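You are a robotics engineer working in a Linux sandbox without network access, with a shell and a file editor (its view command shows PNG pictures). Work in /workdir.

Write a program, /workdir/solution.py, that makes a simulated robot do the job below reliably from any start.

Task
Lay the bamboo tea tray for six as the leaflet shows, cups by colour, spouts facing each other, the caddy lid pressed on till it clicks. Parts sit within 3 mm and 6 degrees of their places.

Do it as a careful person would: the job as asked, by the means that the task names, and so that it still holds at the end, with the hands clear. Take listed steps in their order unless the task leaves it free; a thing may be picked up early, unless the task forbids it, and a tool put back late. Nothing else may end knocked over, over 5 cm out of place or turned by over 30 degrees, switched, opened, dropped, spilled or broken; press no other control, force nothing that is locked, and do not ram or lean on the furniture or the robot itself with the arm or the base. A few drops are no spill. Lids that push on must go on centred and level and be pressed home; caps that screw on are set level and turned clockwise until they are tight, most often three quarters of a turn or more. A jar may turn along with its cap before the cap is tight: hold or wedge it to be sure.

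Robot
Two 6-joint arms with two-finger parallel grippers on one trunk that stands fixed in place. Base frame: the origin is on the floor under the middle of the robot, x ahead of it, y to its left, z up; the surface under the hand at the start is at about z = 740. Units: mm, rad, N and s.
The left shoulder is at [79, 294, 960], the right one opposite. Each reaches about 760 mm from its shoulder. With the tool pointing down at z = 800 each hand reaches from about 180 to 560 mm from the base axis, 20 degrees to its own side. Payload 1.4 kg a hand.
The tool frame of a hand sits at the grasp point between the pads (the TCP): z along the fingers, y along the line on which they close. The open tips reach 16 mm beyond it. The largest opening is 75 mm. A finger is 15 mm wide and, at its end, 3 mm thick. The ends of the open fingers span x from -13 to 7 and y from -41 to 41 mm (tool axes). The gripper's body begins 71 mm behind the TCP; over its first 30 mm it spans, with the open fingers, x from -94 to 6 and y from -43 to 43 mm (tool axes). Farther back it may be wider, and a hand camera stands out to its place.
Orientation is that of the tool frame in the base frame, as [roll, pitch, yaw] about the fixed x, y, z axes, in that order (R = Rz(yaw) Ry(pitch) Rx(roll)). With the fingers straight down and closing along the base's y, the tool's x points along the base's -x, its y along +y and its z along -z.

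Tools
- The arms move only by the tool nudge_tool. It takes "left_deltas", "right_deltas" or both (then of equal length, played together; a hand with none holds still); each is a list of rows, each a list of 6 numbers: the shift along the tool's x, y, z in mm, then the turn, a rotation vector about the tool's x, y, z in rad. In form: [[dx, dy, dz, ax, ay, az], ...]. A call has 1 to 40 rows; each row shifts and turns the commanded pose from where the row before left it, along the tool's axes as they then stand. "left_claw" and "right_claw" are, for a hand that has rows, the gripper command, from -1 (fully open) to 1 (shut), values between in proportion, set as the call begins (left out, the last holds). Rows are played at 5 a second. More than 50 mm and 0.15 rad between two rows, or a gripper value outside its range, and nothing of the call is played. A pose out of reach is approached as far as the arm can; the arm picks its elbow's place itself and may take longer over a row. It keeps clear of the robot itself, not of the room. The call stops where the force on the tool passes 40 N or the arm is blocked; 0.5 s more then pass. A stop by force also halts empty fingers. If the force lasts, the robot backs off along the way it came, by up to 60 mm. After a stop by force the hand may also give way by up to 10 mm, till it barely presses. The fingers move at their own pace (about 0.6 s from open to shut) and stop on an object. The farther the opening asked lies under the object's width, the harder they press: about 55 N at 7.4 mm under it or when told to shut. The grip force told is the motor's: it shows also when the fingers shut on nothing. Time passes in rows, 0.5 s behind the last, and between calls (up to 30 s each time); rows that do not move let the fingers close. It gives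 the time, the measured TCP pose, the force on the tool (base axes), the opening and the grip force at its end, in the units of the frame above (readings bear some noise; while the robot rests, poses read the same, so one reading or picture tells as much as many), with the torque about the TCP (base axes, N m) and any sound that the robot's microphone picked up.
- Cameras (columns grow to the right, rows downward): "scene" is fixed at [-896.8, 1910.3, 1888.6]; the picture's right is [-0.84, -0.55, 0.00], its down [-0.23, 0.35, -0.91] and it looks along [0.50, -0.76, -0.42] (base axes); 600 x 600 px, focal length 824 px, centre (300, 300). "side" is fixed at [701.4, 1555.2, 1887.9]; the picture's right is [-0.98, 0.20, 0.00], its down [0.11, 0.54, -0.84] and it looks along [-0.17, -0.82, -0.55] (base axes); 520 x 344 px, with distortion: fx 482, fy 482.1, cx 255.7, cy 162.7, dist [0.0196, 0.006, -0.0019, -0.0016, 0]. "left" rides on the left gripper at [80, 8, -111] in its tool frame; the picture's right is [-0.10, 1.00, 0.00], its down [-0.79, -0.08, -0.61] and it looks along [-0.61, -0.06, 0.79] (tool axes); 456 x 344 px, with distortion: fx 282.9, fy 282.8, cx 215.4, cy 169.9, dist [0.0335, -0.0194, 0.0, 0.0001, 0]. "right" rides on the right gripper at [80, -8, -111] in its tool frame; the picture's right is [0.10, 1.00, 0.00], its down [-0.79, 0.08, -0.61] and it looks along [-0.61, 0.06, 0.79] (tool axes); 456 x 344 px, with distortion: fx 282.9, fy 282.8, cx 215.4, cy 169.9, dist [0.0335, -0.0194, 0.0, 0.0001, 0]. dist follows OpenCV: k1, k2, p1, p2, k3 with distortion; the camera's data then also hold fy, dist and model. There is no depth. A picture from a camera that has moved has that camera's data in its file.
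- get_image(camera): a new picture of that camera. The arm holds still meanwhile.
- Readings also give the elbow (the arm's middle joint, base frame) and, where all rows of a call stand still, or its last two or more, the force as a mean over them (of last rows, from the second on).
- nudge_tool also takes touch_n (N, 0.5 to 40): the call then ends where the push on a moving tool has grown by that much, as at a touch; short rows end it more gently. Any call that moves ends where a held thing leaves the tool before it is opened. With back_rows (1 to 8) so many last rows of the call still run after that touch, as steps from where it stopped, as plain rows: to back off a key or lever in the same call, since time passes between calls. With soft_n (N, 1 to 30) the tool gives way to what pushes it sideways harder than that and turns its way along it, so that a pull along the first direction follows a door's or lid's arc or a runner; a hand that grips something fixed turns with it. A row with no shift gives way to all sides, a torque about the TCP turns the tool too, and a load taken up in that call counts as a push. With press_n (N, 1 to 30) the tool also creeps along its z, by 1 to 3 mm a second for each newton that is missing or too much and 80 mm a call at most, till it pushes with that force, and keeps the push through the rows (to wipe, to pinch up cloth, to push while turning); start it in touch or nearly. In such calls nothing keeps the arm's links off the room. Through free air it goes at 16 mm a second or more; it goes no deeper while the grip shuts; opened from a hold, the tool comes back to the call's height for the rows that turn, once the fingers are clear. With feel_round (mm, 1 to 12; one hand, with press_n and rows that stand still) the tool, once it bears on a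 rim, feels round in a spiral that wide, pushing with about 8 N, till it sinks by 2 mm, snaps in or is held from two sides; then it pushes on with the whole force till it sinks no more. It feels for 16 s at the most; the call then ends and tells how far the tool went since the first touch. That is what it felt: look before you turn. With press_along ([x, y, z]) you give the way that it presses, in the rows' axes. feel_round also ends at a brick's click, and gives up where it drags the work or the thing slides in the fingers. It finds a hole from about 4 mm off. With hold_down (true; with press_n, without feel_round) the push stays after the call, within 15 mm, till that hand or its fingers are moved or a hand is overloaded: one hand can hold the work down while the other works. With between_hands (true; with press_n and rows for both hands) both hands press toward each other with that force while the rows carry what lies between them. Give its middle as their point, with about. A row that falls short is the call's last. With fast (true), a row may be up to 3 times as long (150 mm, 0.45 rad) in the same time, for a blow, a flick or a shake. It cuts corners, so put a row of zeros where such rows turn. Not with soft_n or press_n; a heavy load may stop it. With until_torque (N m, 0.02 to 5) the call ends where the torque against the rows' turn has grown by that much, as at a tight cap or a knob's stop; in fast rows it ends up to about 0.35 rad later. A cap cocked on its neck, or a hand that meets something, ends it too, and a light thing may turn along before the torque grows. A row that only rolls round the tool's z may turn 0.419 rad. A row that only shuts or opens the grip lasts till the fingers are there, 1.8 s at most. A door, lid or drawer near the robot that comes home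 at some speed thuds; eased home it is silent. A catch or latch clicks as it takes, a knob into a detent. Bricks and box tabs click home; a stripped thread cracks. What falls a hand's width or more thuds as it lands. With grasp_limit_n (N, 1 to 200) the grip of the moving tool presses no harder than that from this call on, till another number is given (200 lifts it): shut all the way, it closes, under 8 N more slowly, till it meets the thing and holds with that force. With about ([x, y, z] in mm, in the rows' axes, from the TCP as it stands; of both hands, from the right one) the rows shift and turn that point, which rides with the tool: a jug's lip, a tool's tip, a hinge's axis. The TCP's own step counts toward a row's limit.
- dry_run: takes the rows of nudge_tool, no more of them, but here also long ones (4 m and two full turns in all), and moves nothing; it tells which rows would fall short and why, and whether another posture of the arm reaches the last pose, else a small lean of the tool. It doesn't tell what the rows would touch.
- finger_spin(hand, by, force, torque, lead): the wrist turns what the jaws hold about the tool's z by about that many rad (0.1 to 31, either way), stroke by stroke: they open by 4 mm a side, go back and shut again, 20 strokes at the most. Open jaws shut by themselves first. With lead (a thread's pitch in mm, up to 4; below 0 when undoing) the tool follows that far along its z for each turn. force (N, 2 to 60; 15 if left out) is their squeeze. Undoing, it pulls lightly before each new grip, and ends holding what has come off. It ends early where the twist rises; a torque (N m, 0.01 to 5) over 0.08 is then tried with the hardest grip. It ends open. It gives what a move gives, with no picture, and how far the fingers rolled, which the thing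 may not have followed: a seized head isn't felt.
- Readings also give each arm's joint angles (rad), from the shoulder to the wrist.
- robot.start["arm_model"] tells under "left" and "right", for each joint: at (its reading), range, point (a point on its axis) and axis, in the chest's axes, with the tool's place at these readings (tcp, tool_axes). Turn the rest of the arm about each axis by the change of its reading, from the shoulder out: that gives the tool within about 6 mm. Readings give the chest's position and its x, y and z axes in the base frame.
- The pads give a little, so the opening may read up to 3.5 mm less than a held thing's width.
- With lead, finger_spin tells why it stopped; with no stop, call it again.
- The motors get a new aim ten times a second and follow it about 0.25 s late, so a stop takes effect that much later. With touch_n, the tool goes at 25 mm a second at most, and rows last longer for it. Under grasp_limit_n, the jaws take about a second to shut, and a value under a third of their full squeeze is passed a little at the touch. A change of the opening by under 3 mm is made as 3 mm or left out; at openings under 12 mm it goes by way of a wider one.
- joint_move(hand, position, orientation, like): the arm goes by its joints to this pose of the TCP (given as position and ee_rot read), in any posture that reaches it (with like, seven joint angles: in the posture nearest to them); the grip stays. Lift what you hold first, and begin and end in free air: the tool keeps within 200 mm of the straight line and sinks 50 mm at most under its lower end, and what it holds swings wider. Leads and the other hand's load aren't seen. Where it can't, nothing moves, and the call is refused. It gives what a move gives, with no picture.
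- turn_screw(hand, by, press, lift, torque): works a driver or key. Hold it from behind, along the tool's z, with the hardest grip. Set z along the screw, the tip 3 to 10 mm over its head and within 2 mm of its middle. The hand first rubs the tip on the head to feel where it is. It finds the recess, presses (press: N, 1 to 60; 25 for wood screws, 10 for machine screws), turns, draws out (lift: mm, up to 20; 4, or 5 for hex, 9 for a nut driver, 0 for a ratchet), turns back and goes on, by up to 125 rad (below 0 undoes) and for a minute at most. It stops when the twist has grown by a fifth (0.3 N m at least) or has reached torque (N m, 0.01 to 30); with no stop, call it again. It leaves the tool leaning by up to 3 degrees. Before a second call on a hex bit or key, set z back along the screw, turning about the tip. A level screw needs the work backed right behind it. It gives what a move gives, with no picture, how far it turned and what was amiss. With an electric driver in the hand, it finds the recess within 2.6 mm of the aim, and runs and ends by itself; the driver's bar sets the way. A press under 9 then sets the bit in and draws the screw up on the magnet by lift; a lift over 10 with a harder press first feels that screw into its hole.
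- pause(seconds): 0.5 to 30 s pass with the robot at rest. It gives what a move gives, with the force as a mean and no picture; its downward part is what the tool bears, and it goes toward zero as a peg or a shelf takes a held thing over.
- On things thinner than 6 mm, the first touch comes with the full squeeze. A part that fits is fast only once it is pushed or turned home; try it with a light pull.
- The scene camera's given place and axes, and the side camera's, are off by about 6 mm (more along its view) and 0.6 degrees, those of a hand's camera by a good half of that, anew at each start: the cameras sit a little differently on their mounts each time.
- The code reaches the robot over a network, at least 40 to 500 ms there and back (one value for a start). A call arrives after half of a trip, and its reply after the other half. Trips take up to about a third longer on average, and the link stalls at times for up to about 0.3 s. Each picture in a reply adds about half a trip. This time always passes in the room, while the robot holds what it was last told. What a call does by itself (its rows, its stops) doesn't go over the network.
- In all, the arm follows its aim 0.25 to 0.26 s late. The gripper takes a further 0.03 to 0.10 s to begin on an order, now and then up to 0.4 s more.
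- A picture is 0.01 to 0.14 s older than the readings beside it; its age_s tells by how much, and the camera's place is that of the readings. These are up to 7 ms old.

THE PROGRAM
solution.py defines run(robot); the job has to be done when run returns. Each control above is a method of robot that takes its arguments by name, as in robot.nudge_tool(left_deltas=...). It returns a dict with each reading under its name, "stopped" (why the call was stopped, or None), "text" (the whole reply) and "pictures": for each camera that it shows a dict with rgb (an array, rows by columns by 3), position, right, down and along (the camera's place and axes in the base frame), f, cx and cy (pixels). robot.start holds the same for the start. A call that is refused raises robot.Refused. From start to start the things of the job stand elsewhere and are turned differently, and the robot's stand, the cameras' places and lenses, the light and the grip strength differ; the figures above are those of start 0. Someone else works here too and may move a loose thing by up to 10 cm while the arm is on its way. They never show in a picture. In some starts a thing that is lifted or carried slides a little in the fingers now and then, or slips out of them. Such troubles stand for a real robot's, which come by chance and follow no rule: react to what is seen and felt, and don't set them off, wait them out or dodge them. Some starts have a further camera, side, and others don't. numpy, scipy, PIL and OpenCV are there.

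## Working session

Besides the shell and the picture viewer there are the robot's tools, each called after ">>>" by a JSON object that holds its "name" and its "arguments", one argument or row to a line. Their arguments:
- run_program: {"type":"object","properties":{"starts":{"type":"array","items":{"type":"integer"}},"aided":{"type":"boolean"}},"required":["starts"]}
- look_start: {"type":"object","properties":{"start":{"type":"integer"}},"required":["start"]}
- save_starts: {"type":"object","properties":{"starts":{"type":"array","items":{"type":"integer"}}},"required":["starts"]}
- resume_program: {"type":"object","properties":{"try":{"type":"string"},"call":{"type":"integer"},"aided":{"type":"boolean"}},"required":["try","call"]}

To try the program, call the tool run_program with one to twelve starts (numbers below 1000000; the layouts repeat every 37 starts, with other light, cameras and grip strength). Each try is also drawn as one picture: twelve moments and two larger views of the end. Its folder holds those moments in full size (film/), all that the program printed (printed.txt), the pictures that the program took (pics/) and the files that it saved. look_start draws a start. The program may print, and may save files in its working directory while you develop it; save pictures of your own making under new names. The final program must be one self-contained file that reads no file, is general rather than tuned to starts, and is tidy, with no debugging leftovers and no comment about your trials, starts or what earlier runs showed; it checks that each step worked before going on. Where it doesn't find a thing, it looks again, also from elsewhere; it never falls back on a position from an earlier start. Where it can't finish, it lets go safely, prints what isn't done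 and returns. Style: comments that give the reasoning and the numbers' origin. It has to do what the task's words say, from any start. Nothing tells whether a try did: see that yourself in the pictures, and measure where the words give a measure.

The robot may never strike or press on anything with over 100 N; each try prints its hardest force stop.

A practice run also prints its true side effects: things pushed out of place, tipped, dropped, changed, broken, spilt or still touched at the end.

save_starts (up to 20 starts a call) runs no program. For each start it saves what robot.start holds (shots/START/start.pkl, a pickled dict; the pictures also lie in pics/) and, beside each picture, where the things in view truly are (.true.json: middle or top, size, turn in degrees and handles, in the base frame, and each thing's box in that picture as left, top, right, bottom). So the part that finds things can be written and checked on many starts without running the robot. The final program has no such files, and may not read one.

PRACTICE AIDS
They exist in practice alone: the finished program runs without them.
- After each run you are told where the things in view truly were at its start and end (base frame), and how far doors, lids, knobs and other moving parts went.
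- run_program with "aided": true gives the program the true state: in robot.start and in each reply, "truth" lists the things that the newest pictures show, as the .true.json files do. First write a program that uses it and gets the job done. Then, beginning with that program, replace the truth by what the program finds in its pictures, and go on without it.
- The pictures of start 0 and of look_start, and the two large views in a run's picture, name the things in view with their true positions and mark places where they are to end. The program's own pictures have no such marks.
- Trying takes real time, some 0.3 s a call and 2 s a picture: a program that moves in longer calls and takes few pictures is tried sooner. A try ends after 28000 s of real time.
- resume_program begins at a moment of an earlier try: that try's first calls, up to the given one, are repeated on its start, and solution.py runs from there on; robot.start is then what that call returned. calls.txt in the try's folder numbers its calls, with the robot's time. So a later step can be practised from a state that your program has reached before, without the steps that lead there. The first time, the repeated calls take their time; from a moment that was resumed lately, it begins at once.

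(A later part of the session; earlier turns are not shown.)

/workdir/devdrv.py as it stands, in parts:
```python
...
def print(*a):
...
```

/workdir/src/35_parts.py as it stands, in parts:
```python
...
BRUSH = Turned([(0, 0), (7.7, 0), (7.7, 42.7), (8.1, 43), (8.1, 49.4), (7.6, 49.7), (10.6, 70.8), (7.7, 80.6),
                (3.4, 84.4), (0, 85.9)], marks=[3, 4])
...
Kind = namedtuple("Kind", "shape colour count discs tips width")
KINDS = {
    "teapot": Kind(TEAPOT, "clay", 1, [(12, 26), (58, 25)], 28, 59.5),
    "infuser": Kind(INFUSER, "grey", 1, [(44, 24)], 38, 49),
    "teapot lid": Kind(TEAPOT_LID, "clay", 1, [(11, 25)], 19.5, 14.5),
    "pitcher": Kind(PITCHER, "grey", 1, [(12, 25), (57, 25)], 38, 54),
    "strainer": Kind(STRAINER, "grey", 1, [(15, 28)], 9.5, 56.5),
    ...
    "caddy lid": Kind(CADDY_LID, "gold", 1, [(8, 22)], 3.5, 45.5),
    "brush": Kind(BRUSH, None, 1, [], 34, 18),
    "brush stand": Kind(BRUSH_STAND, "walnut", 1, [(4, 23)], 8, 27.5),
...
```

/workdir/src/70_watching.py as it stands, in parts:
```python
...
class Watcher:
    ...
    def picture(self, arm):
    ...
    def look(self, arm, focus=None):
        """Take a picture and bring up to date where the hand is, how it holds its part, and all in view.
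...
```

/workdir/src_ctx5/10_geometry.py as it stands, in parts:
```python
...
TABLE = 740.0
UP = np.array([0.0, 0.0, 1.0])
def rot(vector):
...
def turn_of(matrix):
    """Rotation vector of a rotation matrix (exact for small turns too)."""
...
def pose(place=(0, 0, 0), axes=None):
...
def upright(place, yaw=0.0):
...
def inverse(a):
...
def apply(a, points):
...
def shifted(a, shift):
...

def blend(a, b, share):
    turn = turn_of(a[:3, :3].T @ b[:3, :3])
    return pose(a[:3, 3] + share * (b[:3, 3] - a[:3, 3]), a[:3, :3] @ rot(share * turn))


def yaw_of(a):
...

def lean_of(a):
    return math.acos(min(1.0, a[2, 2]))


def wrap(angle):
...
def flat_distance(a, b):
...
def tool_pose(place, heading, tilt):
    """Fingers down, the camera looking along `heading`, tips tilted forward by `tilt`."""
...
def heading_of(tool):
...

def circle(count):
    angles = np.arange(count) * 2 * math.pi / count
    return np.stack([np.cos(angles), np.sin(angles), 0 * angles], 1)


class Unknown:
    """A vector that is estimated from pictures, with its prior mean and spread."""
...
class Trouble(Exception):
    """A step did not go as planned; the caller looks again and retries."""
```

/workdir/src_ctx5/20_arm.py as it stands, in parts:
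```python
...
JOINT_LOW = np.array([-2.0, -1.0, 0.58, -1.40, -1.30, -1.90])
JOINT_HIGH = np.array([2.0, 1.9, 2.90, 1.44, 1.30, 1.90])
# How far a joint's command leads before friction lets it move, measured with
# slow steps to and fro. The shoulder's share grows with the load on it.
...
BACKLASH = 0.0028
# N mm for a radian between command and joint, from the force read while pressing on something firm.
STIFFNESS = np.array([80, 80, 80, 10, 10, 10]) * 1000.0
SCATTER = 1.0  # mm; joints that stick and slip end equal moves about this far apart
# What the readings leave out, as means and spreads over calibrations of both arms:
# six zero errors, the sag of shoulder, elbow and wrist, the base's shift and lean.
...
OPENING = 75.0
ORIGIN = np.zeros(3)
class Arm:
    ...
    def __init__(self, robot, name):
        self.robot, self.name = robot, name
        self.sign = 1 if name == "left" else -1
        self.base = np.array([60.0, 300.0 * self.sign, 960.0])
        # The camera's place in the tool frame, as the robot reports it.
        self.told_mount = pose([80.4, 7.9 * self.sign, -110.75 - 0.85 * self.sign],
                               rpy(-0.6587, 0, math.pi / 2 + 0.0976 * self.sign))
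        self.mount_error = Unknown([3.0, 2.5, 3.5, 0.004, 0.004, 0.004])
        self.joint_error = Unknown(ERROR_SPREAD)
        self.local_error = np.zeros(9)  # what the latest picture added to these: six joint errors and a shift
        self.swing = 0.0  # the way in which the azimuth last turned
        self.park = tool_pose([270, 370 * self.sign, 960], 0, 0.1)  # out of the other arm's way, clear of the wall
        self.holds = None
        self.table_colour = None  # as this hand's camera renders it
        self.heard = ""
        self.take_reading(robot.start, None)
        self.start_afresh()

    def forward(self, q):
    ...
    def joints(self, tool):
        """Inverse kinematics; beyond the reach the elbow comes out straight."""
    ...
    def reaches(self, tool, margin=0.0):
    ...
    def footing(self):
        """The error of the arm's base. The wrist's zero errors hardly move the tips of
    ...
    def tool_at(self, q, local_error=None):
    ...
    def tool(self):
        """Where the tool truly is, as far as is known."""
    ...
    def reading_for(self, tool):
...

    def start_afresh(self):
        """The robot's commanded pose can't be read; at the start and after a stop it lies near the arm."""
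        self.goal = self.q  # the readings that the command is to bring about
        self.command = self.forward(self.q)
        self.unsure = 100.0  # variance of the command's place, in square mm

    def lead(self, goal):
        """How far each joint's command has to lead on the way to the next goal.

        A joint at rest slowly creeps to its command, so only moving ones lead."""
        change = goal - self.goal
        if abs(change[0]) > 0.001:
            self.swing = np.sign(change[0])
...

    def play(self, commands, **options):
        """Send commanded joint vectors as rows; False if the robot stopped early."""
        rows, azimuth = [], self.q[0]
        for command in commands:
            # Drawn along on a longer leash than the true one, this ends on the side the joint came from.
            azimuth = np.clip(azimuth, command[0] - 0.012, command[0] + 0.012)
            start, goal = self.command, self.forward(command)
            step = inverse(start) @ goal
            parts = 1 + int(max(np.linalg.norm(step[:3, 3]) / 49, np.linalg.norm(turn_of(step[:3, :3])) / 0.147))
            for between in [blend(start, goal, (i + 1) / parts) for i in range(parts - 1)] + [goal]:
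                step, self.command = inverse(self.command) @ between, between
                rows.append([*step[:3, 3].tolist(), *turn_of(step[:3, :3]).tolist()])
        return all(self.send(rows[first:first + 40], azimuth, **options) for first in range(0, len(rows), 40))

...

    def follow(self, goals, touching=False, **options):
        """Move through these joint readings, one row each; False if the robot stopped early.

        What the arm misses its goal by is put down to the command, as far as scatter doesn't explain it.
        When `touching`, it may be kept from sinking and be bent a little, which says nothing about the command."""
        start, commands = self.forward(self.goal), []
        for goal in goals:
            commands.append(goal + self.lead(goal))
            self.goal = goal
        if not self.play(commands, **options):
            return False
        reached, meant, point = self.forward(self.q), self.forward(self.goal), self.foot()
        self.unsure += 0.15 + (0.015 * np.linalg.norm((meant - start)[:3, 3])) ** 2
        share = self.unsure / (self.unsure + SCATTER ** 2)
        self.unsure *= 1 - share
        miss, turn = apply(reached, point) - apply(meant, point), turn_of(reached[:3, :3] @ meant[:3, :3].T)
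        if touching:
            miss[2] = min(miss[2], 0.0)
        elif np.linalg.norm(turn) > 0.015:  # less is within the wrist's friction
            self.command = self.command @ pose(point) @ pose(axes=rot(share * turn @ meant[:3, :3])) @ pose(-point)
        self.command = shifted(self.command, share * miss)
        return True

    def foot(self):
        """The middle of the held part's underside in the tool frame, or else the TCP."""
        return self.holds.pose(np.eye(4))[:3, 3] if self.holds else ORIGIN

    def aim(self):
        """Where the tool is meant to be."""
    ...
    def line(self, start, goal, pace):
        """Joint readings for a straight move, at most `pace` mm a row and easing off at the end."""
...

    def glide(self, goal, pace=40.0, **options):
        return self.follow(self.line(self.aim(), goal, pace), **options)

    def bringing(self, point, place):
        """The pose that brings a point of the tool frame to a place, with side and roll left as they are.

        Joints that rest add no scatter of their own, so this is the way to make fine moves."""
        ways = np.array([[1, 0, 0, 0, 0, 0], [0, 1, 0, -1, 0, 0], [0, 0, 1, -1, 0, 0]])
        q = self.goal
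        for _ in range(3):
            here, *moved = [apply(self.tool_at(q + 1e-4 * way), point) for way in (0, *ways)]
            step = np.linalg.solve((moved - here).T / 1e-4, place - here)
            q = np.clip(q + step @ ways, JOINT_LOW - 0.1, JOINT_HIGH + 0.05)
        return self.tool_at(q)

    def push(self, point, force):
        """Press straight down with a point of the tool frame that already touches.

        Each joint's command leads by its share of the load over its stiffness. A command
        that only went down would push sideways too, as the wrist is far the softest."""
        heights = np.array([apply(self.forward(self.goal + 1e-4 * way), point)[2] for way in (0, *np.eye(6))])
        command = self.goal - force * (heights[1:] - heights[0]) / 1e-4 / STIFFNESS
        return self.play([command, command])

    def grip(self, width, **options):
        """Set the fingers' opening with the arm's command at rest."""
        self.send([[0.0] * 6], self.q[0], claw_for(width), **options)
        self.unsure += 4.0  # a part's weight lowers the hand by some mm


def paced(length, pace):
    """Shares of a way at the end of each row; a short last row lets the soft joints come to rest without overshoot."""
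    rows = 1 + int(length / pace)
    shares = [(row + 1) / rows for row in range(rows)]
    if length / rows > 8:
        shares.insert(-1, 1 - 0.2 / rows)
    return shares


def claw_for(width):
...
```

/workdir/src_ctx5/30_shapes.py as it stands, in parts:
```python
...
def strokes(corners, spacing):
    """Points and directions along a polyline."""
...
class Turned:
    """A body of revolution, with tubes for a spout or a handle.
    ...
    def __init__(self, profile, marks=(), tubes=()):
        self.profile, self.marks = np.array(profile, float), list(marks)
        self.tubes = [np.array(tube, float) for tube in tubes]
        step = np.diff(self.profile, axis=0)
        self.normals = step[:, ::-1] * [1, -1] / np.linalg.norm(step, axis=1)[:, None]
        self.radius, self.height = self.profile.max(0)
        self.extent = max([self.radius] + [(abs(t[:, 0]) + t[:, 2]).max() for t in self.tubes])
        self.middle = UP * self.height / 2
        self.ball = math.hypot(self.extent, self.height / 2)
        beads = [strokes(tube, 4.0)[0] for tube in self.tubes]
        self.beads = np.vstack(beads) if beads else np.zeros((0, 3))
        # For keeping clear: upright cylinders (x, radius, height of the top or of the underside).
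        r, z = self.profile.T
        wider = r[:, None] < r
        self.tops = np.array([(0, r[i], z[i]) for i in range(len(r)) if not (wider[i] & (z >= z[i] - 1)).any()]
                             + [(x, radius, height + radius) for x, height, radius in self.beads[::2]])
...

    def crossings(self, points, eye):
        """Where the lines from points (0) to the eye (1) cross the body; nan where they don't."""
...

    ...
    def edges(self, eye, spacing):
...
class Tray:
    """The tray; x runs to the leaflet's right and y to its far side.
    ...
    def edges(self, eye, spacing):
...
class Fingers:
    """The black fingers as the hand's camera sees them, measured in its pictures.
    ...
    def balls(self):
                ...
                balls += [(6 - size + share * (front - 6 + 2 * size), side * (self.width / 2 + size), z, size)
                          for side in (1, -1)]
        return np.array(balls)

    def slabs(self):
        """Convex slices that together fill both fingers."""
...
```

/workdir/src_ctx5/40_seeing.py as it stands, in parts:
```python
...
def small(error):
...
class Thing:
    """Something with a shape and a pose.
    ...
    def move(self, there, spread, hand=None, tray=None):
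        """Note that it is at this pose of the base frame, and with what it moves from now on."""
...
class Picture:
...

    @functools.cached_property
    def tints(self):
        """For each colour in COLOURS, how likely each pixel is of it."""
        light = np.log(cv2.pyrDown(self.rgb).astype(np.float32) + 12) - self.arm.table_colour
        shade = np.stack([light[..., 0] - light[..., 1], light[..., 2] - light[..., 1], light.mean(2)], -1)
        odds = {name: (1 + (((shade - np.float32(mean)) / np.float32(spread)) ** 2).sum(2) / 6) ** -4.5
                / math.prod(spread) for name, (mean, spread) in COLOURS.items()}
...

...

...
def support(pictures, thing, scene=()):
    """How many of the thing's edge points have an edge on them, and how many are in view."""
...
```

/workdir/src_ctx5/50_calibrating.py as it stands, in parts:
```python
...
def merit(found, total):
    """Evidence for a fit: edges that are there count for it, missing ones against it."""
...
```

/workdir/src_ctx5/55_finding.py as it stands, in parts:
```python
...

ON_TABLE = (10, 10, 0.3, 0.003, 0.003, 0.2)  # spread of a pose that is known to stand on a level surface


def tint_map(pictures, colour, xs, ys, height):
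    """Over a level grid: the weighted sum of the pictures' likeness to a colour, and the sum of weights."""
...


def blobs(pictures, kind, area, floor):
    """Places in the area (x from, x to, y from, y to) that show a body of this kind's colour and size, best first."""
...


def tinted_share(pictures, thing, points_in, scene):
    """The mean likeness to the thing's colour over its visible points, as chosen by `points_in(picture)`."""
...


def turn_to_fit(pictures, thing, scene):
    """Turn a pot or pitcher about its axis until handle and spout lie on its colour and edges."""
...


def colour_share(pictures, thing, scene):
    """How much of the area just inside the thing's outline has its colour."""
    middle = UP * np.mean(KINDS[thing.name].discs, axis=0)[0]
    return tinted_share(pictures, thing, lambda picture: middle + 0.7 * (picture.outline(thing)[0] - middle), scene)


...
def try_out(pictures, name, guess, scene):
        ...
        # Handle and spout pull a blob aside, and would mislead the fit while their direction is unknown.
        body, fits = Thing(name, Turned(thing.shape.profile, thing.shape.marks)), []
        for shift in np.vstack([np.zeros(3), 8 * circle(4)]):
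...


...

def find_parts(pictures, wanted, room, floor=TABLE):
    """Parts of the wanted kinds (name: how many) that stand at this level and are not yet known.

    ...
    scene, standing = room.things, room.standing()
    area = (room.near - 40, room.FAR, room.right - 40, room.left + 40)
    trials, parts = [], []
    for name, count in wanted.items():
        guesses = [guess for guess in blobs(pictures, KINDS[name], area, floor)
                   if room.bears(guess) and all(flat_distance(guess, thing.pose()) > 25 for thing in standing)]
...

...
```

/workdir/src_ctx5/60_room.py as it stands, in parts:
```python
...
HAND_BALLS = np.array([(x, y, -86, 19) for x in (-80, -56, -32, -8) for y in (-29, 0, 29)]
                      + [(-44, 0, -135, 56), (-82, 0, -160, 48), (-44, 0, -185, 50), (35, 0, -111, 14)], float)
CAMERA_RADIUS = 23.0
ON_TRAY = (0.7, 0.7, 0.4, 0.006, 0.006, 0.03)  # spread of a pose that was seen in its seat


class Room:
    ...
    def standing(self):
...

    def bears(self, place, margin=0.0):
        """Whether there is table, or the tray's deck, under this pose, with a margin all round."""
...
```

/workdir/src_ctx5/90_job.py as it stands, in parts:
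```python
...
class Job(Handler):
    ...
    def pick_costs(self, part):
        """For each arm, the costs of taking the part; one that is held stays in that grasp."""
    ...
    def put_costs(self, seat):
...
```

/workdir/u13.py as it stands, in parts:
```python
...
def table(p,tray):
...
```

```bash
cd /workdir && cp -r src src_ctx6 && python3 - <<'E'
p='src/20_arm.py';s=open(p).read()
def sub(a,b,new):
    global s
    i=s.index(a);j=s.index(b,i) if b else len(s);s=s[:i]+new+s[j:]
sub("# How far a joint's command leads","# N mm for a radian",'''# The azimuth has this much play to either side of its reading (seen in pictures).
BACKLASH = 0.0028
# How far a joint's command leads before friction lets it move, measured with
# slow steps to and fro. The shoulder's share grows with the load on it.
FRICTION = np.array([0.0030 + BACKLASH, 0.0155, 0.0080, 0.0065, 0.0065, 0.0065])
TURNING = 0.001  # a joint's lead changes sides while its goal turns back by twice this
# After this long a way in one direction a joint trails its command evenly; it then ends within 0.6 mm.
RUN_UP = np.array([0.009, 0.015, 0.009, 0.008, 0, 0])
''')
s=s.replace('SCATTER = 1.0  # mm; joints that stick and slip end equal moves about this far apart\n','')
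s=s.replace("        self.swing = 0.0  # the way in which the azimuth last turned\n","")
sub("    def start_afresh(self):","    def play(self",'''    def start_afresh(self):
        """The robot's commanded pose can't be read; at the start and after a stop it lies near the arm."""
        self.goal = self.trail = self.q  # the readings that the command is to bring about, and a little behind them
        self.command = self.forward(self.q)

    def lead(self, goal):
        """How far each joint's command has to lead this goal, toward the side to which it last turned."""
        self.trail = np.clip(self.trail, goal - TURNING, goal + TURNING)
        load = [1, 0.6 + 0.7 * math.sin(max(goal[1], 0.0)), 1, 1, 1, 1]
        return FRICTION * load * (goal - self.trail) / TURNING

''')
sub("    def follow(self","    def foot(self",'''    def follow(self, goals, **options):
        """Move through these joint readings, one row each; False if the robot stopped early."""
        self.goal = goals[-1]
        return self.play([goal + self.lead(goal) for goal in goals], **options)

    def learn(self, point, turning):
        """After a free move, put what the arm has missed its goal by down to the command.

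        Of a small miss only half is taken, as joints that stick and slip scatter by about a millimetre."""
        reached, meant = self.forward(self.q), self.forward(self.goal)
        miss, turn = apply(reached, point) - apply(meant, point), turn_of(meant[:3, :3].T @ reached[:3, :3])
        if turning and np.linalg.norm(turn) > 0.015:  # less is within the wrist's friction
            self.command = self.command @ pose(point) @ pose(axes=rot(0.7 * turn)) @ pose(-point)
        self.command = shifted(self.command, (1 - 1.5 / max(np.linalg.norm(miss), 3)) * miss)

    def steer(self, goals, **options):
        """Follow these goals through free air."""
        completed = self.follow(goals, **options)
        if completed:
            self.learn(self.foot(), turning=True)
        return completed

''')
sub("    def glide(self","    def push(self",'''    def glide(self, goal, pace=40.0, **options):
        return self.steer(self.line(self.aim(), goal, pace), **options)

    def bringing(self, point, place):
        """The readings that bring a point of the tool frame to a place, with side and roll left as they are.

        Joints that rest add no scatter of their own, so this is the way to make fine moves."""
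        ways = np.array([[1, 0, 0, 0, 0, 0], [0, 1, 0, -1, 0, 0], [0, 0, 1, -1, 0, 0]])
        q = self.goal
        for _ in range(4):
            here, *moved = [apply(self.tool_at(q + 1e-4 * way), point) for way in (0, *ways)]
            step = np.linalg.solve((moved - here).T / 1e-4, place - here)
            q = np.clip(q + step @ ways, JOINT_LOW - 0.1, JOINT_HIGH + 0.05)
        if np.linalg.norm(apply(self.tool_at(q), point) - place) > 1:
            raise Trouble("a place is out of the " + self.name + " arm's reach")
        return q

    def hop(self, point, place):
        """Bring a point of the tool frame down to a place from about 10 mm above it.

        Joints that would hardly turn on that way stick where they happen to be. Taken back by
        a run-up first, they come in from the same side each time and follow small corrections."""
        goal = self.bringing(point, place)
        way = goal - self.bringing(point, place + 10 * UP)
        start = goal - np.where(way > 0.001, 1, -1) * np.maximum(np.abs(way), RUN_UP)
        distance = np.linalg.norm(apply(self.tool_at(start), point) - apply(self.aim(), point))
        goals = [self.goal + share * (start - self.goal) for share in paced(distance, 14) + [1]]
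        self.trail = np.concatenate([self.trail[:4], goal[4:]])  # side and roll rest best without a lead
        completed = self.follow(goals + [start + share * (goal - start) for share in (0.25, 0.5, 0.7, 0.85, 0.95, 1)])
        if completed:
            self.learn(point, turning=False)
        return completed

    def step(self, point, rise):
        """Move a point of the tool frame straight up or down by a few mm, where it may be in touch."""
        goal = self.bringing(point, apply(self.aim(), point) + rise * UP)
        return self.follow([self.goal + share * (goal - self.goal) for share in paced(abs(rise), 1.5 + abs(rise) / 5)])

''')
s=s.replace("        self.unsure += 4.0  # a part's weight lowers the hand by some mm\n","")
open(p,'w').write(s)

p='src/30_shapes.py';s=open(p).read()
sub("        # For keeping clear: upright","    def crossings",'''        # For keeping clear: rings (x, radius, height) that make up the top, the underside and the whole outside.
        r, z = self.profile.T
        wider = r[:, None] < r
        self.tops = np.array([(0, r[i], z[i]) for i in range(len(r)) if not (wider[i] & (z >= z[i] - 1)).any()]
                             + [(x, radius, height + radius) for x, height, radius in self.beads[::2]])
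        self.undersides = np.array([(0, r[i], z[i]) for i in range(len(r)) if not (wider[i] & (z <= z[i])).any()]
                                   + [(x, radius, height - radius) for x, height, radius in self.beads[::2]])
        outside = self.profile[1:z.argmax() + 1]
        self.rings = np.array([(0, *ring) for ring in np.vstack([outside, strokes(outside, 12.0)[0]])]
                              + [(x, radius, height) for x, height, radius in self.beads[::2]])

    def columns(self, there):
        """Upright cylinders (x, y, top, radius) round the body in this pose."""
        lean = lean_of(there)
        x, radius, height = (self.tops if lean < 0.15 else self.rings).T
        middles = apply(there, np.column_stack([x, 0 * x, height]))
        return np.column_stack([middles + np.outer(radius * math.sin(lean), UP), radius])

    def balls(self, there):
        """Spheres (x, y, z, radius) whose lowest points lie on the body's underside in this pose."""
        lean = lean_of(there)
        x, radius, height = (self.undersides if lean < 0.15 else self.rings).T
        middles = apply(there, np.column_stack([x, 0 * x, height]))
        return np.column_stack([middles + np.outer(radius * (1 - math.sin(lean)), UP), radius])

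    def lowest(self, there):
        balls = self.balls(there)
        return (balls[:, 2] - balls[:, 3]).min()

''')
s=s.replace('''                          for side in (1, -1)]
        return np.array(balls)''','''                          for side in (1, -1)]
        # Each finger is mounted on a plate as long as the gripper's body.
        balls += [(x, side * (self.width / 2 + 15), -64, 12) for x in range(-84, 0, 16) for side in (1, -1)]
        return np.array(balls)''')
open(p,'w').write(s)

p='src/10_geometry.py';s=open(p).read()
s=s.replace('''def lean_of(a):
    return math.acos(min(1.0, a[2, 2]))
''','''def lean_of(a):
    return math.acos(max(-1.0, min(1.0, a[2, 2])))
''')
s=s.replace('''def blend(a, b, share):''','''def about(point, turn):
    """A turn about a point."""
    return pose(point, rot(turn)) @ pose(-np.asarray(point))


def blend(a, b, share):''')
s=s.replace('''def circle(count):''','''def tilt_of(tool):
    heading = heading_of(tool)
    return math.atan2(tool[0, 2] * math.cos(heading) + tool[1, 2] * math.sin(heading), -tool[2, 2])


def circle(count):''')
open(p,'w').write(s)
p='src/20_arm.py';s=open(p).read()
s=s.replace("self.command @ pose(point) @ pose(axes=rot(0.7 * turn)) @ pose(-point)","self.command @ about(point, 0.7 * turn)")
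open(p,'w').write(s)

p='src/60_room.py';s=open(p).read()
sub("    def bears(self",None,'''    def beside_tray(self, points):
        """How far these points are outside the tray's outline; below zero within it."""
        return (np.abs(apply(inverse(self.tray.pose()), points)[..., :2]) - Tray.HALF).max(-1)

    def bears(self, place, margin=0.0):
        """Whether there is table under this pose, or the tray's deck if it is at that height, with a margin."""
        x, y, z = place[:3, 3]
        if z > TABLE + Tray.FLOOR / 2:
            return self.beside_tray([x, y, z]) < -margin
        behind, across, _ = apply(inverse(self.leaflet), [x, y, z])
        return (min(x - self.near, self.FAR - x, y - self.right, self.left - y, self.beside_tray([x, y, z])) > margin
                and max(-behind, abs(across) - self.LEAFLET) > margin)

    def settle(self, thing, there, spread):
        """Note where a thing stands; over the tray it goes along with that."""
        thing.move(there, spread, tray=self.tray if self.beside_tray(apply(there, thing.shape.middle)) < 0 else None)

    def columns(self, but=(), berth=0.0):
        """Upright cylinders (x, y, top, radius) round all that stands about, wider by `berth` for loose things."""
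        return np.vstack([self.ARM_BASES] + [thing.shape.columns(thing.pose()) + [0, 0, 0, 0 if thing.tray else berth]
                                             for thing in self.standing() if thing not in but])

    def gaps(self, balls, columns, low=0):
        """Each sphere's distance from all else; the first `low` ones may come right down to the table or the deck."""
        x, y, z, radius = balls.T
        under = z - radius - TABLE
        columns = columns[np.hypot(*(columns[:, :2] - balls[0, :2]).T) < 260]
        apart = np.hypot(x[:, None] - columns[:, 0], y[:, None] - columns[:, 1]) - radius[:, None] - columns[:, 3]
        things = np.maximum(apart, under[:, None] + TABLE - columns[:, 2]).min(1, initial=np.inf)
        beside_tray = self.beside_tray(balls[:, :3]) - radius
        over_deck = beside_tray + 2 * radius < -Tray.RIM_WIDTH
        may_sink = (np.arange(len(balls)) < low) & (under > np.where(over_deck, Tray.DECK, 0) - 1)
        tray = np.where(may_sink & over_deck, np.inf, np.maximum(beside_tray, under - Tray.RIM))
        behind, across, _ = apply(inverse(self.leaflet), balls[:, :3]).T
        leaflet = np.maximum((z - TABLE - behind) / math.sqrt(2), np.abs(across) - self.LEAFLET) - radius
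        platform = np.maximum(np.maximum(x - self.PLATFORM[0], np.abs(y) - self.PLATFORM[1]), z - self.PLATFORM[2])
        return np.min([things, tray, leaflet, platform - radius - 8, np.where(may_sink, np.inf, under),
                       y - radius - self.right + self.WALL,
                       np.maximum(self.left - y - radius, under - self.ORGANISER)], axis=0)

    def clearance(self, arm, tool, width, columns, low=False, held=None):
        """How far the hand, with what it holds, keeps from all else; if `low`, the fingers may be at the table."""
        fingers = finger_balls(round(width))
        balls = np.vstack([fingers, HAND_BALLS, [*arm.told_mount[:3, 3], CAMERA_RADIUS]])
        balls[:, :3] = apply(tool, balls[:, :3])
        if held:
            balls = np.vstack([balls, held.shape.balls(held.pose(tool))])
        gaps = self.gaps(balls, columns, len(fingers) if low else 0)
        return np.minimum(gaps, arm.sign * balls[:, 1] - balls[:, 3] + self.OTHER_ARM).min()


@functools.lru_cache
def finger_balls(width):
    return Fingers(width).balls()


''')
open(p,'w').write(s)
E
python3 -c "
from lib import *
for k,v in KINDS.items(): print(k,len(v.shape.rings),len(v.shape.tops),len(v.shape.undersides), v.shape.lowest(pose(axes=rot([0,1.57,0]))))"
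```

```text
teapot 29 17 20 -52.717316086322505
infuser 10 1 4 -24.464714958544466
teapot lid 21 6 3 -24.894099287343256
pitcher 23 11 16 -38.29952648343418
strainer 9 1 4 -28.385418216457683
caddy 13 4 2 -21.77331614310443
caddy lid 5 2 2 -22.98956082752159
brush 21 4 5 -10.543616707957531
brush stand 7 3 2 -23.799992453777666
stand 9 2 4 -27.99425756977409
green cup 14 2 7 -24.97164284239376
white cup 14 2 7 -24.97164284239376
blue cup 14 2 7 -24.97164284239376
```

```bash
cd /workdir && cat > src/65_planning.py <<'E'
# ---------------------------------------------------------------------------
# Planning: which arm holds a part how, so that it can both take it and set it down.
# ---------------------------------------------------------------------------

# The jaws stay level, so the tilt at which a standing part is taken is the one at which it is set down.
TILTS = np.array([-0.3, -0.15, 0, 0.1, 0.2, 0.3, 0.4, 0.5, 0.6, 0.7, 0.78, 0.86, 0.94, 1.02, 1.1, 1.2])
HEADINGS = np.arange(48) * 2 * math.pi / 48  # counted from the part's own x
PLAY = 7.0  # room between each open finger and the part
HOVER = 45.0  # least height above a grasp from which the part is looked at
APPROACH = 15.0  # height above a seat's mouth at which a part is set straight
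SAFE_LEVEL = TABLE + 125  # for the TCP: the tips are above the brush, and so above anything moved unseen
AWKWARD = 4.0  # above this cost, setting the part down on the way is considered
FALLEN = 0.3  # a part that leans more is taken across its axis and stood up

# `grasp` is the tool's pose for taking the part and `heading` its heading for setting it down:
# in its seat, or else on `spot`, where it may be let go leaning ahead by `lean`.
Move = namedtuple("Move", "cost arm grasp heading spot lean", defaults=(None, None, None, None, 0.0))


def cheapest(moves):
    return min(moves, key=lambda move: move.cost, default=Move(np.inf))


def opening_for(kind):
    return min(OPENING, kind.width + 2 * PLAY)


def hover_for(kind):
    return max(HOVER, kind.shape.height - kind.tips + 15)


def grasp_pose(kind, there, heading, tilt):
    """The tool's pose for holding a part that stands `there`, with its axis through the middle of the pads."""
    ahead = np.interp(tilt, [-0.3, 0, 0.35], [-4, 1, 7])
    height = 16.6 * math.cos(tilt) + 5 * abs(math.sin(tilt)) - 5  # over the pads' middle, 5 above the fingertips
    middle = apply(there, UP * (kind.tips + 5)) + UP * height
    return tool_pose(middle - [ahead * math.cos(heading), ahead * math.sin(heading), 0], heading, tilt)


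def grip_on(part):
    """The tool's pose in the frame of the part that it holds."""
    return inverse(part.pose(np.eye(4)))


def holding(part, there, heading, lean=0.0):
    """The tool's pose that has the held part standing `there`, or tipped ahead by `lean` and resting on that level."""
    grip = grip_on(part)
    tool = upright(there[:3, 3], heading - heading_of(grip)) @ grip
    if lean:
        tool = about(apply(there, part.shape.middle), lean * tool[:3, 1]) @ tool
        tool = shifted(tool, (there[2, 3] - part.shape.lowest(part.pose(tool))) * UP)
    return tool


def obstacles(room, part, there, with_tubes=True):
    """What the hand has to keep clear of when it holds the part in this pose."""
    columns = room.columns(but=[part])
    # What the part sits in lies right under the fingertips by design.
    columns = columns[np.hypot(*(columns[:, :2] - there[:2, 3]).T) > 8]
    own = part.shape.columns(there)
    return np.vstack([columns, own[own[:, 3] < 7]]) if with_tubes and part.shape.tubes else columns


def tool_cost(room, arm, tool, kind, columns, depth=0.0):
    """How awkward it is to hold a part from this pose, `depth` down in a seat; infinite if it can't be done."""
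    q = arm.joints(inverse(arm.footing()) @ tool)
    spare = min((q - JOINT_LOW).min(), (JOINT_HIGH - q).min())
    if spare < 0.02 or not arm.reaches(shifted(tool, max(hover_for(kind), depth + APPROACH) * UP)):
        return np.inf
    gap = room.clearance(arm, tool, opening_for(kind), columns, low=True)
    # A tilted camera sees the table badly; a nearly straight elbow and a turned wrist steer badly.
    return (3 * (tilt_of(tool) - 0.1) ** 2 + 0.25 * q[5] ** 2 + 0.5 * q[4] ** 2
            + 10 * max(0, 0.45 - spare) ** 2 + 12 / gap ** 1.5) if gap > 1 else np.inf


def grasp_costs(room, arm, part, there, depth=0.0, with_tubes=True):
    """The cost of holding the part `there`, for each tilt and heading."""
    kind, columns, headings = KINDS[part.name], obstacles(room, part, there, with_tubes), HEADINGS + yaw_of(there)
    costs = np.array([[tool_cost(room, arm, grasp_pose(kind, there, heading, tilt), kind, columns, depth)
                       for heading in headings] for tilt in TILTS])
    # The fingers meet a part that leans toward one of them at different heights.
    return costs + 30 * (there[1, 2] * np.cos(headings) - there[0, 2] * np.sin(headings)) ** 2


def held_costs(room, part, there, depth=0.0, lean=0.0):
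    """The same for a part that stays in the fingers as it is now, so that only the heading is free."""
    columns = obstacles(room, part, there, with_tubes=False)
    costs = [tool_cost(room, part.hand, holding(part, there, heading, lean), KINDS[part.name], columns, depth)
             for heading in HEADINGS + yaw_of(there)]
    return np.tile(costs, (len(TILTS), 1))


def best_move(arm, part, pick_costs, put_costs, there):
    """The cheapest pair of grasps for bringing the part `there`; one with a spout is held alike at both ends."""
    if part.shape.tubes:
        i, j = np.unravel_index((pick_costs + put_costs).argmin(), pick_costs.shape)
        k = j
    else:
        i = (pick_costs.min(1) + put_costs.min(1)).argmin()
        j, k = pick_costs[i].argmin(), put_costs[i].argmin()
    grasp = grasp_pose(KINDS[part.name], part.pose(), HEADINGS[j] + yaw_of(part.pose()), TILTS[i])
    return Move(pick_costs[i, j] + put_costs[i, k], arm, grasp, HEADINGS[k] + yaw_of(there))


def free_spots(room, part, on_deck=False):
    """Bare places on the table, and if asked on the tray's deck, spread out, the roomiest first."""
    tray, columns = room.tray.pose(), room.columns(but=[part])
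    grid = [upright([x, y, TABLE]) for x in range(220, 700, 20) for y in range(-420, 421, 20)]
    # The flat stretches of the deck between the recesses.
    grid += [upright(apply(tray, [x, y, Tray.DECK])) for x in (-46, 46) for y in (-56, 26) if on_deck]
    rooms = [((np.hypot(*(columns[:, :2] - spot[:2, 3]).T) - columns[:, 3]).min(), spot)
             for spot in grid if room.bears(spot, part.shape.radius + 15)]
    spots = []
    for free, spot in sorted(rooms, key=lambda entry: -entry[0]):
        if free > part.shape.extent + 8 and all(flat_distance(spot, other) > 70 for other in spots):
            spots.append(spot)
    return spots


def by_way_of_spot(room, part, pick_costs, put_costs, on_deck=False, lean=0.0):
    """The first leg of the cheapest way by a spot where the part is set down and taken anew, by either arm.

    The costs are given for each arm. If no way leads on to the seat, any spot that can be reached is named."""
    ways = []
    for spot in free_spots(room, part, on_deck):
        costs = {arm: grasp_costs(room, arm, part, spot, with_tubes=False) for arm in {*put_costs, *pick_costs}}
        down = {part.hand: held_costs(room, part, spot, lean=lean)} if part.hand else costs
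        for turn in range(0, len(HEADINGS), 2) if part.shape.tubes else [0]:
            there = spot @ upright(ORIGIN, HEADINGS[turn])
            first = cheapest(best_move(arm, part, cost, np.roll(down[arm], -turn, axis=1), there)
                             for arm, cost in pick_costs.items())
            onward = cheapest(best_move(arm, part, np.roll(costs[arm], -turn, axis=1), cost, there)
                              for arm, cost in put_costs.items())
            ways.append(first._replace(cost=first.cost + min(onward.cost, 100) + 1, spot=there, lean=lean))
    return cheapest(ways)


def leans_for(shape):
    """The leans at which a part may be let go: up to half of that at which it would fall over, or on its side."""
    rocking = [0.13, 0.26] if shape.profile[1, 0] > 0.25 * shape.height else []
    lying = [1.45] if shape.height > 1.4 * shape.radius else []
    return [0.0] + [sign * lean for lean in rocking + lying for sign in (1, -1)]


def righting_move(room, arms, part, there):
    """A grasp across the axis of a part that has fallen over, from which the wrist can stand it up.

    Where there is none, one is named for laying it down in a better direction."""
    kind, columns, moves = KINDS[part.name], obstacles(room, part, there), []
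    bearing, floor = math.atan2(there[1, 2], there[0, 2]), part.shape.lowest(there)
    # Tipped up about the jaws' line, this frame is that of the standing part.
    tipped = pose(there[:3, 3], rot([0, 0, bearing]) @ rot([0, lean_of(there), 0]))
    for sense, tilt, lower in itertools.product((1, -1), np.arange(-0.8, 0.95, 0.075), {0, 15 * (kind.tips > 30)}):
        held_tilt = wrap(tilt + sense * lean_of(there))
        # Near the table, the gripper's body bounds the tilt one way and the camera the other.
        lean = next((lean for lean in leans_for(part.shape) if -0.72 < wrap(held_tilt - lean) < 0.9), None)
        if lean is not None:
            tool = tipped @ grasp_pose(kind, pose(-lower * UP), 0 if sense > 0 else math.pi, held_tilt)
            lift = max(0, floor + 1.5 + 16.6 * math.cos(tilt) + 5 * abs(math.sin(tilt)) - tool[2, 3])
            tool = shifted(tool, lift * UP)
            extra = 6 * abs(lean) + 3 * (wrap(held_tilt - lean) - 0.2) ** 2 + lower / 15 + lift / 3
            moves += [Move(tool_cost(room, arm, tool, kind, columns) + extra, arm, tool) for arm in arms]
    return cheapest(moves)


def laying_move(room, part, lean):
    """Where to lay the held part on its side so that it can be stood up from there."""
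    arm, moves = part.hand, []
    for spot in free_spots(room, part)[:8]:
        costs = held_costs(room, part, spot, lean=lean)[0]
        for k in [k for k in range(0, len(HEADINGS), 3) if costs[k] < np.inf]:
            onward = righting_move(room, [arm], part, part.pose(holding(part, spot, HEADINGS[k], lean)))
            moves.append(Move(costs[k] + min(onward.cost, 100), arm, None, HEADINGS[k], spot, lean))
    return cheapest(moves)


def raised(arm, tool, level):
    """The pose straight above this one at the level, or as near to it as the arm reaches."""
    for rise in np.arange(level - tool[2, 3], 0, -10):
        if arm.reaches(shifted(tool, rise * UP)):
            return shifted(tool, rise * UP)
    return tool


def route(room, arm, goal, width):
    """Joint readings for a way up, across and down to the goal that keeps 20 mm from everything if it can.

    A part is carried no higher than need be, and stays at that level over the goal for a look."""
    start, held, ways = arm.aim(), arm.holds, []
    columns, levels = room.columns(), SAFE_LEVEL + np.array([0, 25, 50])
    if held:
        columns = room.columns(berth=30)
        levels = TABLE + np.array([45, 60, 75, 90, 110, 130, 160]) + start[2, 3] - held.shape.lowest(held.pose(start))
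    for level in [0] * (flat_distance(start, goal) < 30) + list(levels):
        ends = raised(arm, start, level), raised(arm, goal, level)
        first, last = (arm.reading_for(end) for end in ends)
        # An arch of the shoulder lifts the hand and draws it in, away from the wall and the leaflet.
        for arch in (0.0, 0.2, 0.4):
            def at(share):
                lift = arch * math.sin(math.pi * share) * np.array([0, -1, 0, 1, 0, 0])
                return np.clip(first + share * (last - first) + lift, JOINT_LOW - 0.1, JOINT_HIGH + 0.05)

            tools = [arm.tool_at(at(share)) for share in np.linspace(0, 1, 21)]
            gaps = np.array([room.clearance(arm, tool, width, columns, held=held) for tool in tools])
            length = sum(max(np.linalg.norm(b[:3, 3] - a[:3, 3]), 320 * np.linalg.norm(turn_of(a[:3, :3].T @ b[:3, :3])))
                         for a, b in zip(tools, tools[1:]))
            climb = 2 * max(tool[2, 3] for tool in tools) - start[2, 3] - goal[2, 3]
            ways.append(((np.maximum(20 - gaps, 0) ** 2).sum() + 0.05 * length + (0.25 if held else 0.05) * climb,
                         tools, ends, [at(share) for share in paced(length, 38)]))
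    _, tools, ends, across = min(ways, key=lambda way: way[0])
    columns = room.columns()
    if min(room.clearance(arm, tool, width, columns, held=held) for tool in tools[1:]) < -5:
        raise Trouble("there is no free way")
    up = arm.line(start, ends[0], 30) if ends[0] is not start else []
    down = arm.line(ends[1], goal, 30) if ends[1] is not goal and not held else []
    return up + across + down


E
python3 - <<'E'
p='src/55_finding.py';s=open(p).read()
def sub(a,b,new):
    global s
    i=s.index(a);j=s.index(b,i) if b else len(s);s=s[:i]+new+s[j:]
sub("ON_TABLE = ","def tint_map",'''# Spreads of poses: of the tray and of a part as last seen, of a part known only to stand on a level
# surface, of one in the fingers, of one just let go, and of one that may have fallen.
TRAY_SEEN = (1.5, 1.5, 0.1, 0.0005, 0.0005, 0.005)
SEEN = (1.5, 1.5, 0.3, 0.003, 0.003, 0.03)
ON_TABLE = (10, 10, 0.3, 0.003, 0.003, 0.2)
IN_HAND = (2, 2, 2, 0.03, 0.03, 0.05)
LET_GO = (3, 3, 3, 0.06, 0.06, 0.1)
ANY_WAY = (8, 8, 8, 0.2, 0.2, 0.2)
# The share of its outline that a picture bears out is above 0.5 for a thing that is there and below 0.3 if not.
SURE, PRESENT, ABSENT = 0.7, 0.42, 0.33


def borne_out(pictures, thing, scene):
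    found, total = support(pictures, thing, scene)
    return found / max(total, 15)


def refit(pictures, thing, scene, spread, guesses, reaches=COARSE[1:], slacks=()):
    """Fit a thing by itself from several first guesses, and keep the result if the pictures bear it out.

    The guesses are moves in its own frame, the likeliest first; a later one has to fit clearly better."""
    rest, error, best = thing.rest, thing.error, (-np.inf, 0, None, [])
    for guess in guesses:
        thing.put(rest @ small(error.value) @ guess, spread)
        for slack in slacks:
            slack.value = slack.mean.copy()
        fit(pictures, [thing], [thing.error, *slacks], reaches, scene)
        found, total = support(pictures, thing, scene)
        if merit(found, total) > best[0] + 0.04 * total:
            best = (merit(found, total), found / max(total, 15), thing.rest @ small(thing.error.value),
                    [slack.value for slack in slacks])
        if best[1] > SURE:
            break
    thing.rest, thing.error = (best[2], Unknown(error.spread)) if best[1] > PRESENT else (rest, error)
    for slack, value in zip(slacks, best[3]):
        slack.value = value if best[1] > PRESENT else slack.mean.copy()
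    return best[1] > PRESENT


def refit_held(picture, part, scene):
    """A held part may have slid down in the fingers, or swung about their pads."""
    across, pads = inverse(part.rest)[:3, 1], (KINDS[part.name].tips + 5) * UP
    slides = [pose(rise * UP) for rise in (0, -3, 3, -6, 6, -10, -15)]
    swings = [about(pads, sign * turn * across) for turn in (0.12, 0.25, 0.4, 0.55) for sign in (1, -1)]
    return refit([picture], part, scene, IN_HAND, slides + swings, COARSE[2:])


''')
sub("def blobs(","def tinted_share",'''def blobs(pictures, colour, discs, area, floor):
    """Places in the area (x from, x to, y from, y to) over which these discs (height, radius) show the colour.

    They come with a score up to 1, the best first."""
    pitch, score = 3.0, 0.0
    xs, ys = np.arange(*area[:2], pitch, np.float32), np.arange(*area[2:], pitch, np.float32)
    for height, radius in discs:
        tinted, weight = tint_map(pictures, colour, xs, ys, floor + height)
        out = np.hypot(*np.mgrid[-15:16, -15:16]) * pitch / radius
        for region, sign in ((out < 0.9, 1), ((out > 1.15) & (out < 1.5), -1)):
            region = region / region.sum()
            score += sign * cv2.filter2D(tinted, -1, region) / (cv2.filter2D(weight, -1, region) + 0.03)
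    score /= len(discs)
    peaks = np.argwhere((score == cv2.dilate(score, np.ones((9, 9)))) & (score > 0.15))
    peaks = sorted(peaks, key=lambda peak: -score[tuple(peak)])
    return [(score[row, column], upright([xs[row], ys[column], floor])) for row, column in peaks]


''')
sub("def turn_to_fit","def colour_share",'''def turn_to_fit(pictures, thing, scene, spread=ON_TABLE):
    """Turn a pot or pitcher about its axis until handle and spout lie on its colour and edges."""
    start, trials = thing.rest @ small(thing.error.value), []
    beads = thing.shape.beads[:, [0, 0, 1]] * [1, 0, 1]
    for yaw in np.arange(0, 2 * math.pi, 0.1):
        thing.put(start @ upright(ORIGIN, yaw), spread)
        trials.append((tinted_share(pictures, thing, lambda _: beads, scene), yaw))
    peaks = [trial for i, trial in enumerate(trials) if trial[0] >= max(trials[i - 1], trials[(i + 1) % len(trials)])[0]]
    fits = []
    for _, yaw in sorted(peaks, reverse=True)[:3]:
        thing.put(start @ upright(ORIGIN, yaw), spread)
        fit(pictures, [thing], [thing.error], FINE, scene)
        fits.append((merit(*support(pictures, thing, scene)), thing.rest @ small(thing.error.value)))
    thing.put(max(fits, key=lambda one: one[0])[1], spread)


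def coloured_middle(kind):
    return UP * np.mean(kind.discs, axis=0)[0]


''')
s=s.replace("    middle = UP * np.mean(KINDS[thing.name].discs, axis=0)[0]\n","    middle = coloured_middle(KINDS[thing.name])\n")
s=s.replace('''def find_parts(pictures, wanted, room, floor=TABLE):
    """Parts of the wanted kinds (name: how many) that stand at this level and are not yet known.''','''def find_parts(pictures, wanted, room):
    """Parts of the wanted kinds (name: how many) that stand on the table and are not yet known.''')
s=s.replace('''    area = (room.near - 40, room.FAR, room.right - 40, room.left + 40)
    trials, parts''','''    trials, parts''')
s=s.replace("guesses = [guess for guess in blobs(pictures, KINDS[name], area, floor)","guesses = [guess for _, guess in blobs(pictures, KINDS[name].colour, KINDS[name].discs, room.area(), TABLE)")
s=s.rstrip('\n')+'''


def sightings(pictures, name, room, area):
    """Points at any height where the pictures show this kind's colour and no known thing accounts for it.

    They come with a score up to 1, the best first."""
    kind, found = KINDS[name], []
    discs = [(0, np.mean(kind.discs, axis=0)[1])]
    for height in (8, 20, 32, 45, 60, 75):
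        for score, place in blobs(pictures, kind.colour, discs, area, TABLE + height):
            for thing in room.standing():
                columns = thing.shape.columns(thing.pose())
                if (np.hypot(*(columns[:, :2] - place[:2, 3]).T) < columns[:, 3] + discs[0][1] / 2).any():
                    # A part may have come to rest on another, but seldom does.
                    score *= 0 if (KINDS[thing.name].colour if thing.name in KINDS else "walnut") == kind.colour else 0.6
            if score > 0.15 and any(room.bears(upright([*place[:2, 3], floor]), -15) for floor in FLOORS):
                found.append((score, place[:3, 3]))
    best = []
    for score, point in sorted(found, key=lambda one: -one[0]):
        if all(np.linalg.norm((point - other)[:2]) > 30 for _, other in best):
            best.append((score, point))
    return best


def resting_poses(kind, point, floor):
    """Poses in which a part may have come to rest with its coloured middle near this point."""
    poses = []
    for lean, count in ((0, 1), (1.5, 12), (0.3, 6), (0.9, 10), (math.pi, 1), (2.3, 8)):
        for bearing in np.arange(count) * 2 * math.pi / count:
            there = pose(point, rot([0, 0, bearing]) @ rot([0, lean, 0])) @ pose(-coloured_middle(kind))
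            above = kind.shape.plain().lowest(there) - floor
            poses.append(shifted(there, -above * UP) if above < 15 else there)
    return poses


def locate(pictures, thing, room):
    """Fit a part to pictures from several sides: where it was thought to be, or else in any pose near that.

    True if they bear it out."""
    kind, scene, slacks, there = KINDS[thing.name], room.things, [picture.slack for picture in pictures], thing.pose()
    for slack in slacks:  # where few known things are in view, the pictures are a little at odds
        slack.mean, slack.spread = slack.value.copy(), np.array([1e-4] * 6 + [1.2, 1.2, 0.8])
    refit(pictures, thing, scene, LET_GO, [pose()], COARSE[2:], slacks)
    if borne_out(pictures, thing, scene) < 0.6:
        # Handle and spout would mislead the fit while their direction is unknown.
        body = Thing(thing.name, kind.shape.plain(), thing.pose())
        guesses = [thing.pose()] + [shifted(there, -drop * UP) for drop in (5, 10, 20, 40)
                                    if kind.shape.lowest(there) - drop > room.floor_under(there[:3, 3]) - 10]
        x, y, _ = apply(there, coloured_middle(kind))
        for _, point in sightings(pictures, thing.name, room, (x - 130, x + 130, y - 130, y + 130))[:2]:
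            guesses += resting_poses(kind, point, room.floor_under(point))
        back = inverse(body.pose())
        if not refit(pictures, body, scene, ANY_WAY, [back @ guess for guess in guesses], COARSE, slacks):
            return False
        # A fit that is nearly right may still have caught a wrong edge here and there.
        middle = coloured_middle(kind)
        refit(pictures, body, scene, LET_GO, [pose()] + [pose(rise * UP) for rise in (5, -5)]
              + [about(middle, 0.25 * way) for way in circle(4)], COARSE[2:], slacks)
        thing.move(body.pose(), LET_GO)
        if kind.shape.tubes:
            turn_to_fit(pictures, thing, scene, LET_GO)
    return borne_out(pictures, thing, scene) > PRESENT and colour_share(pictures, thing, scene) > 0.15


'''
s=s.replace('Thing(name, Turned(thing.shape.profile, thing.shape.marks)), []','Thing(name, thing.shape.plain()), []')
open(p,'w').write(s)

p='src/30_shapes.py';s=open(p).read()
s=s.replace('''    def columns(self, there):''','''    @functools.cache
    def plain(self):
        """The body without its tubes."""
        return Turned(self.profile, self.marks)

    def columns(self, there):''')
open(p,'w').write(s)

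p='src/35_parts.py';s=open(p).read()
s=s.replace('"brush": Kind(BRUSH, None, 1, [], 34, 18),','"brush": Kind(BRUSH, "walnut", 1, [(21, 9)], 34, 18),')
open(p,'w').write(s)

p='src/60_room.py';s=open(p).read()
s=s.replace("ON_TRAY = (0.7, 0.7, 0.4, 0.006, 0.006, 0.03)  # spread of a pose that was seen in its seat\n","FLOORS = TABLE, TABLE + Tray.DECK\n")
s=s.replace('''    def beside_tray(self, points):''','''    def area(self):
        return self.near - 40, self.FAR, self.right - 40, self.left + 40

    def floor_under(self, point):
        return FLOORS[int(self.beside_tray(point) < 0)]

    def beside_tray(self, points):''')
open(p,'w').write(s)
E
python3 -V; grep -n "python\|Python" runs/015_start6/printed.txt | head
```

```text
Python 3.13.15
```

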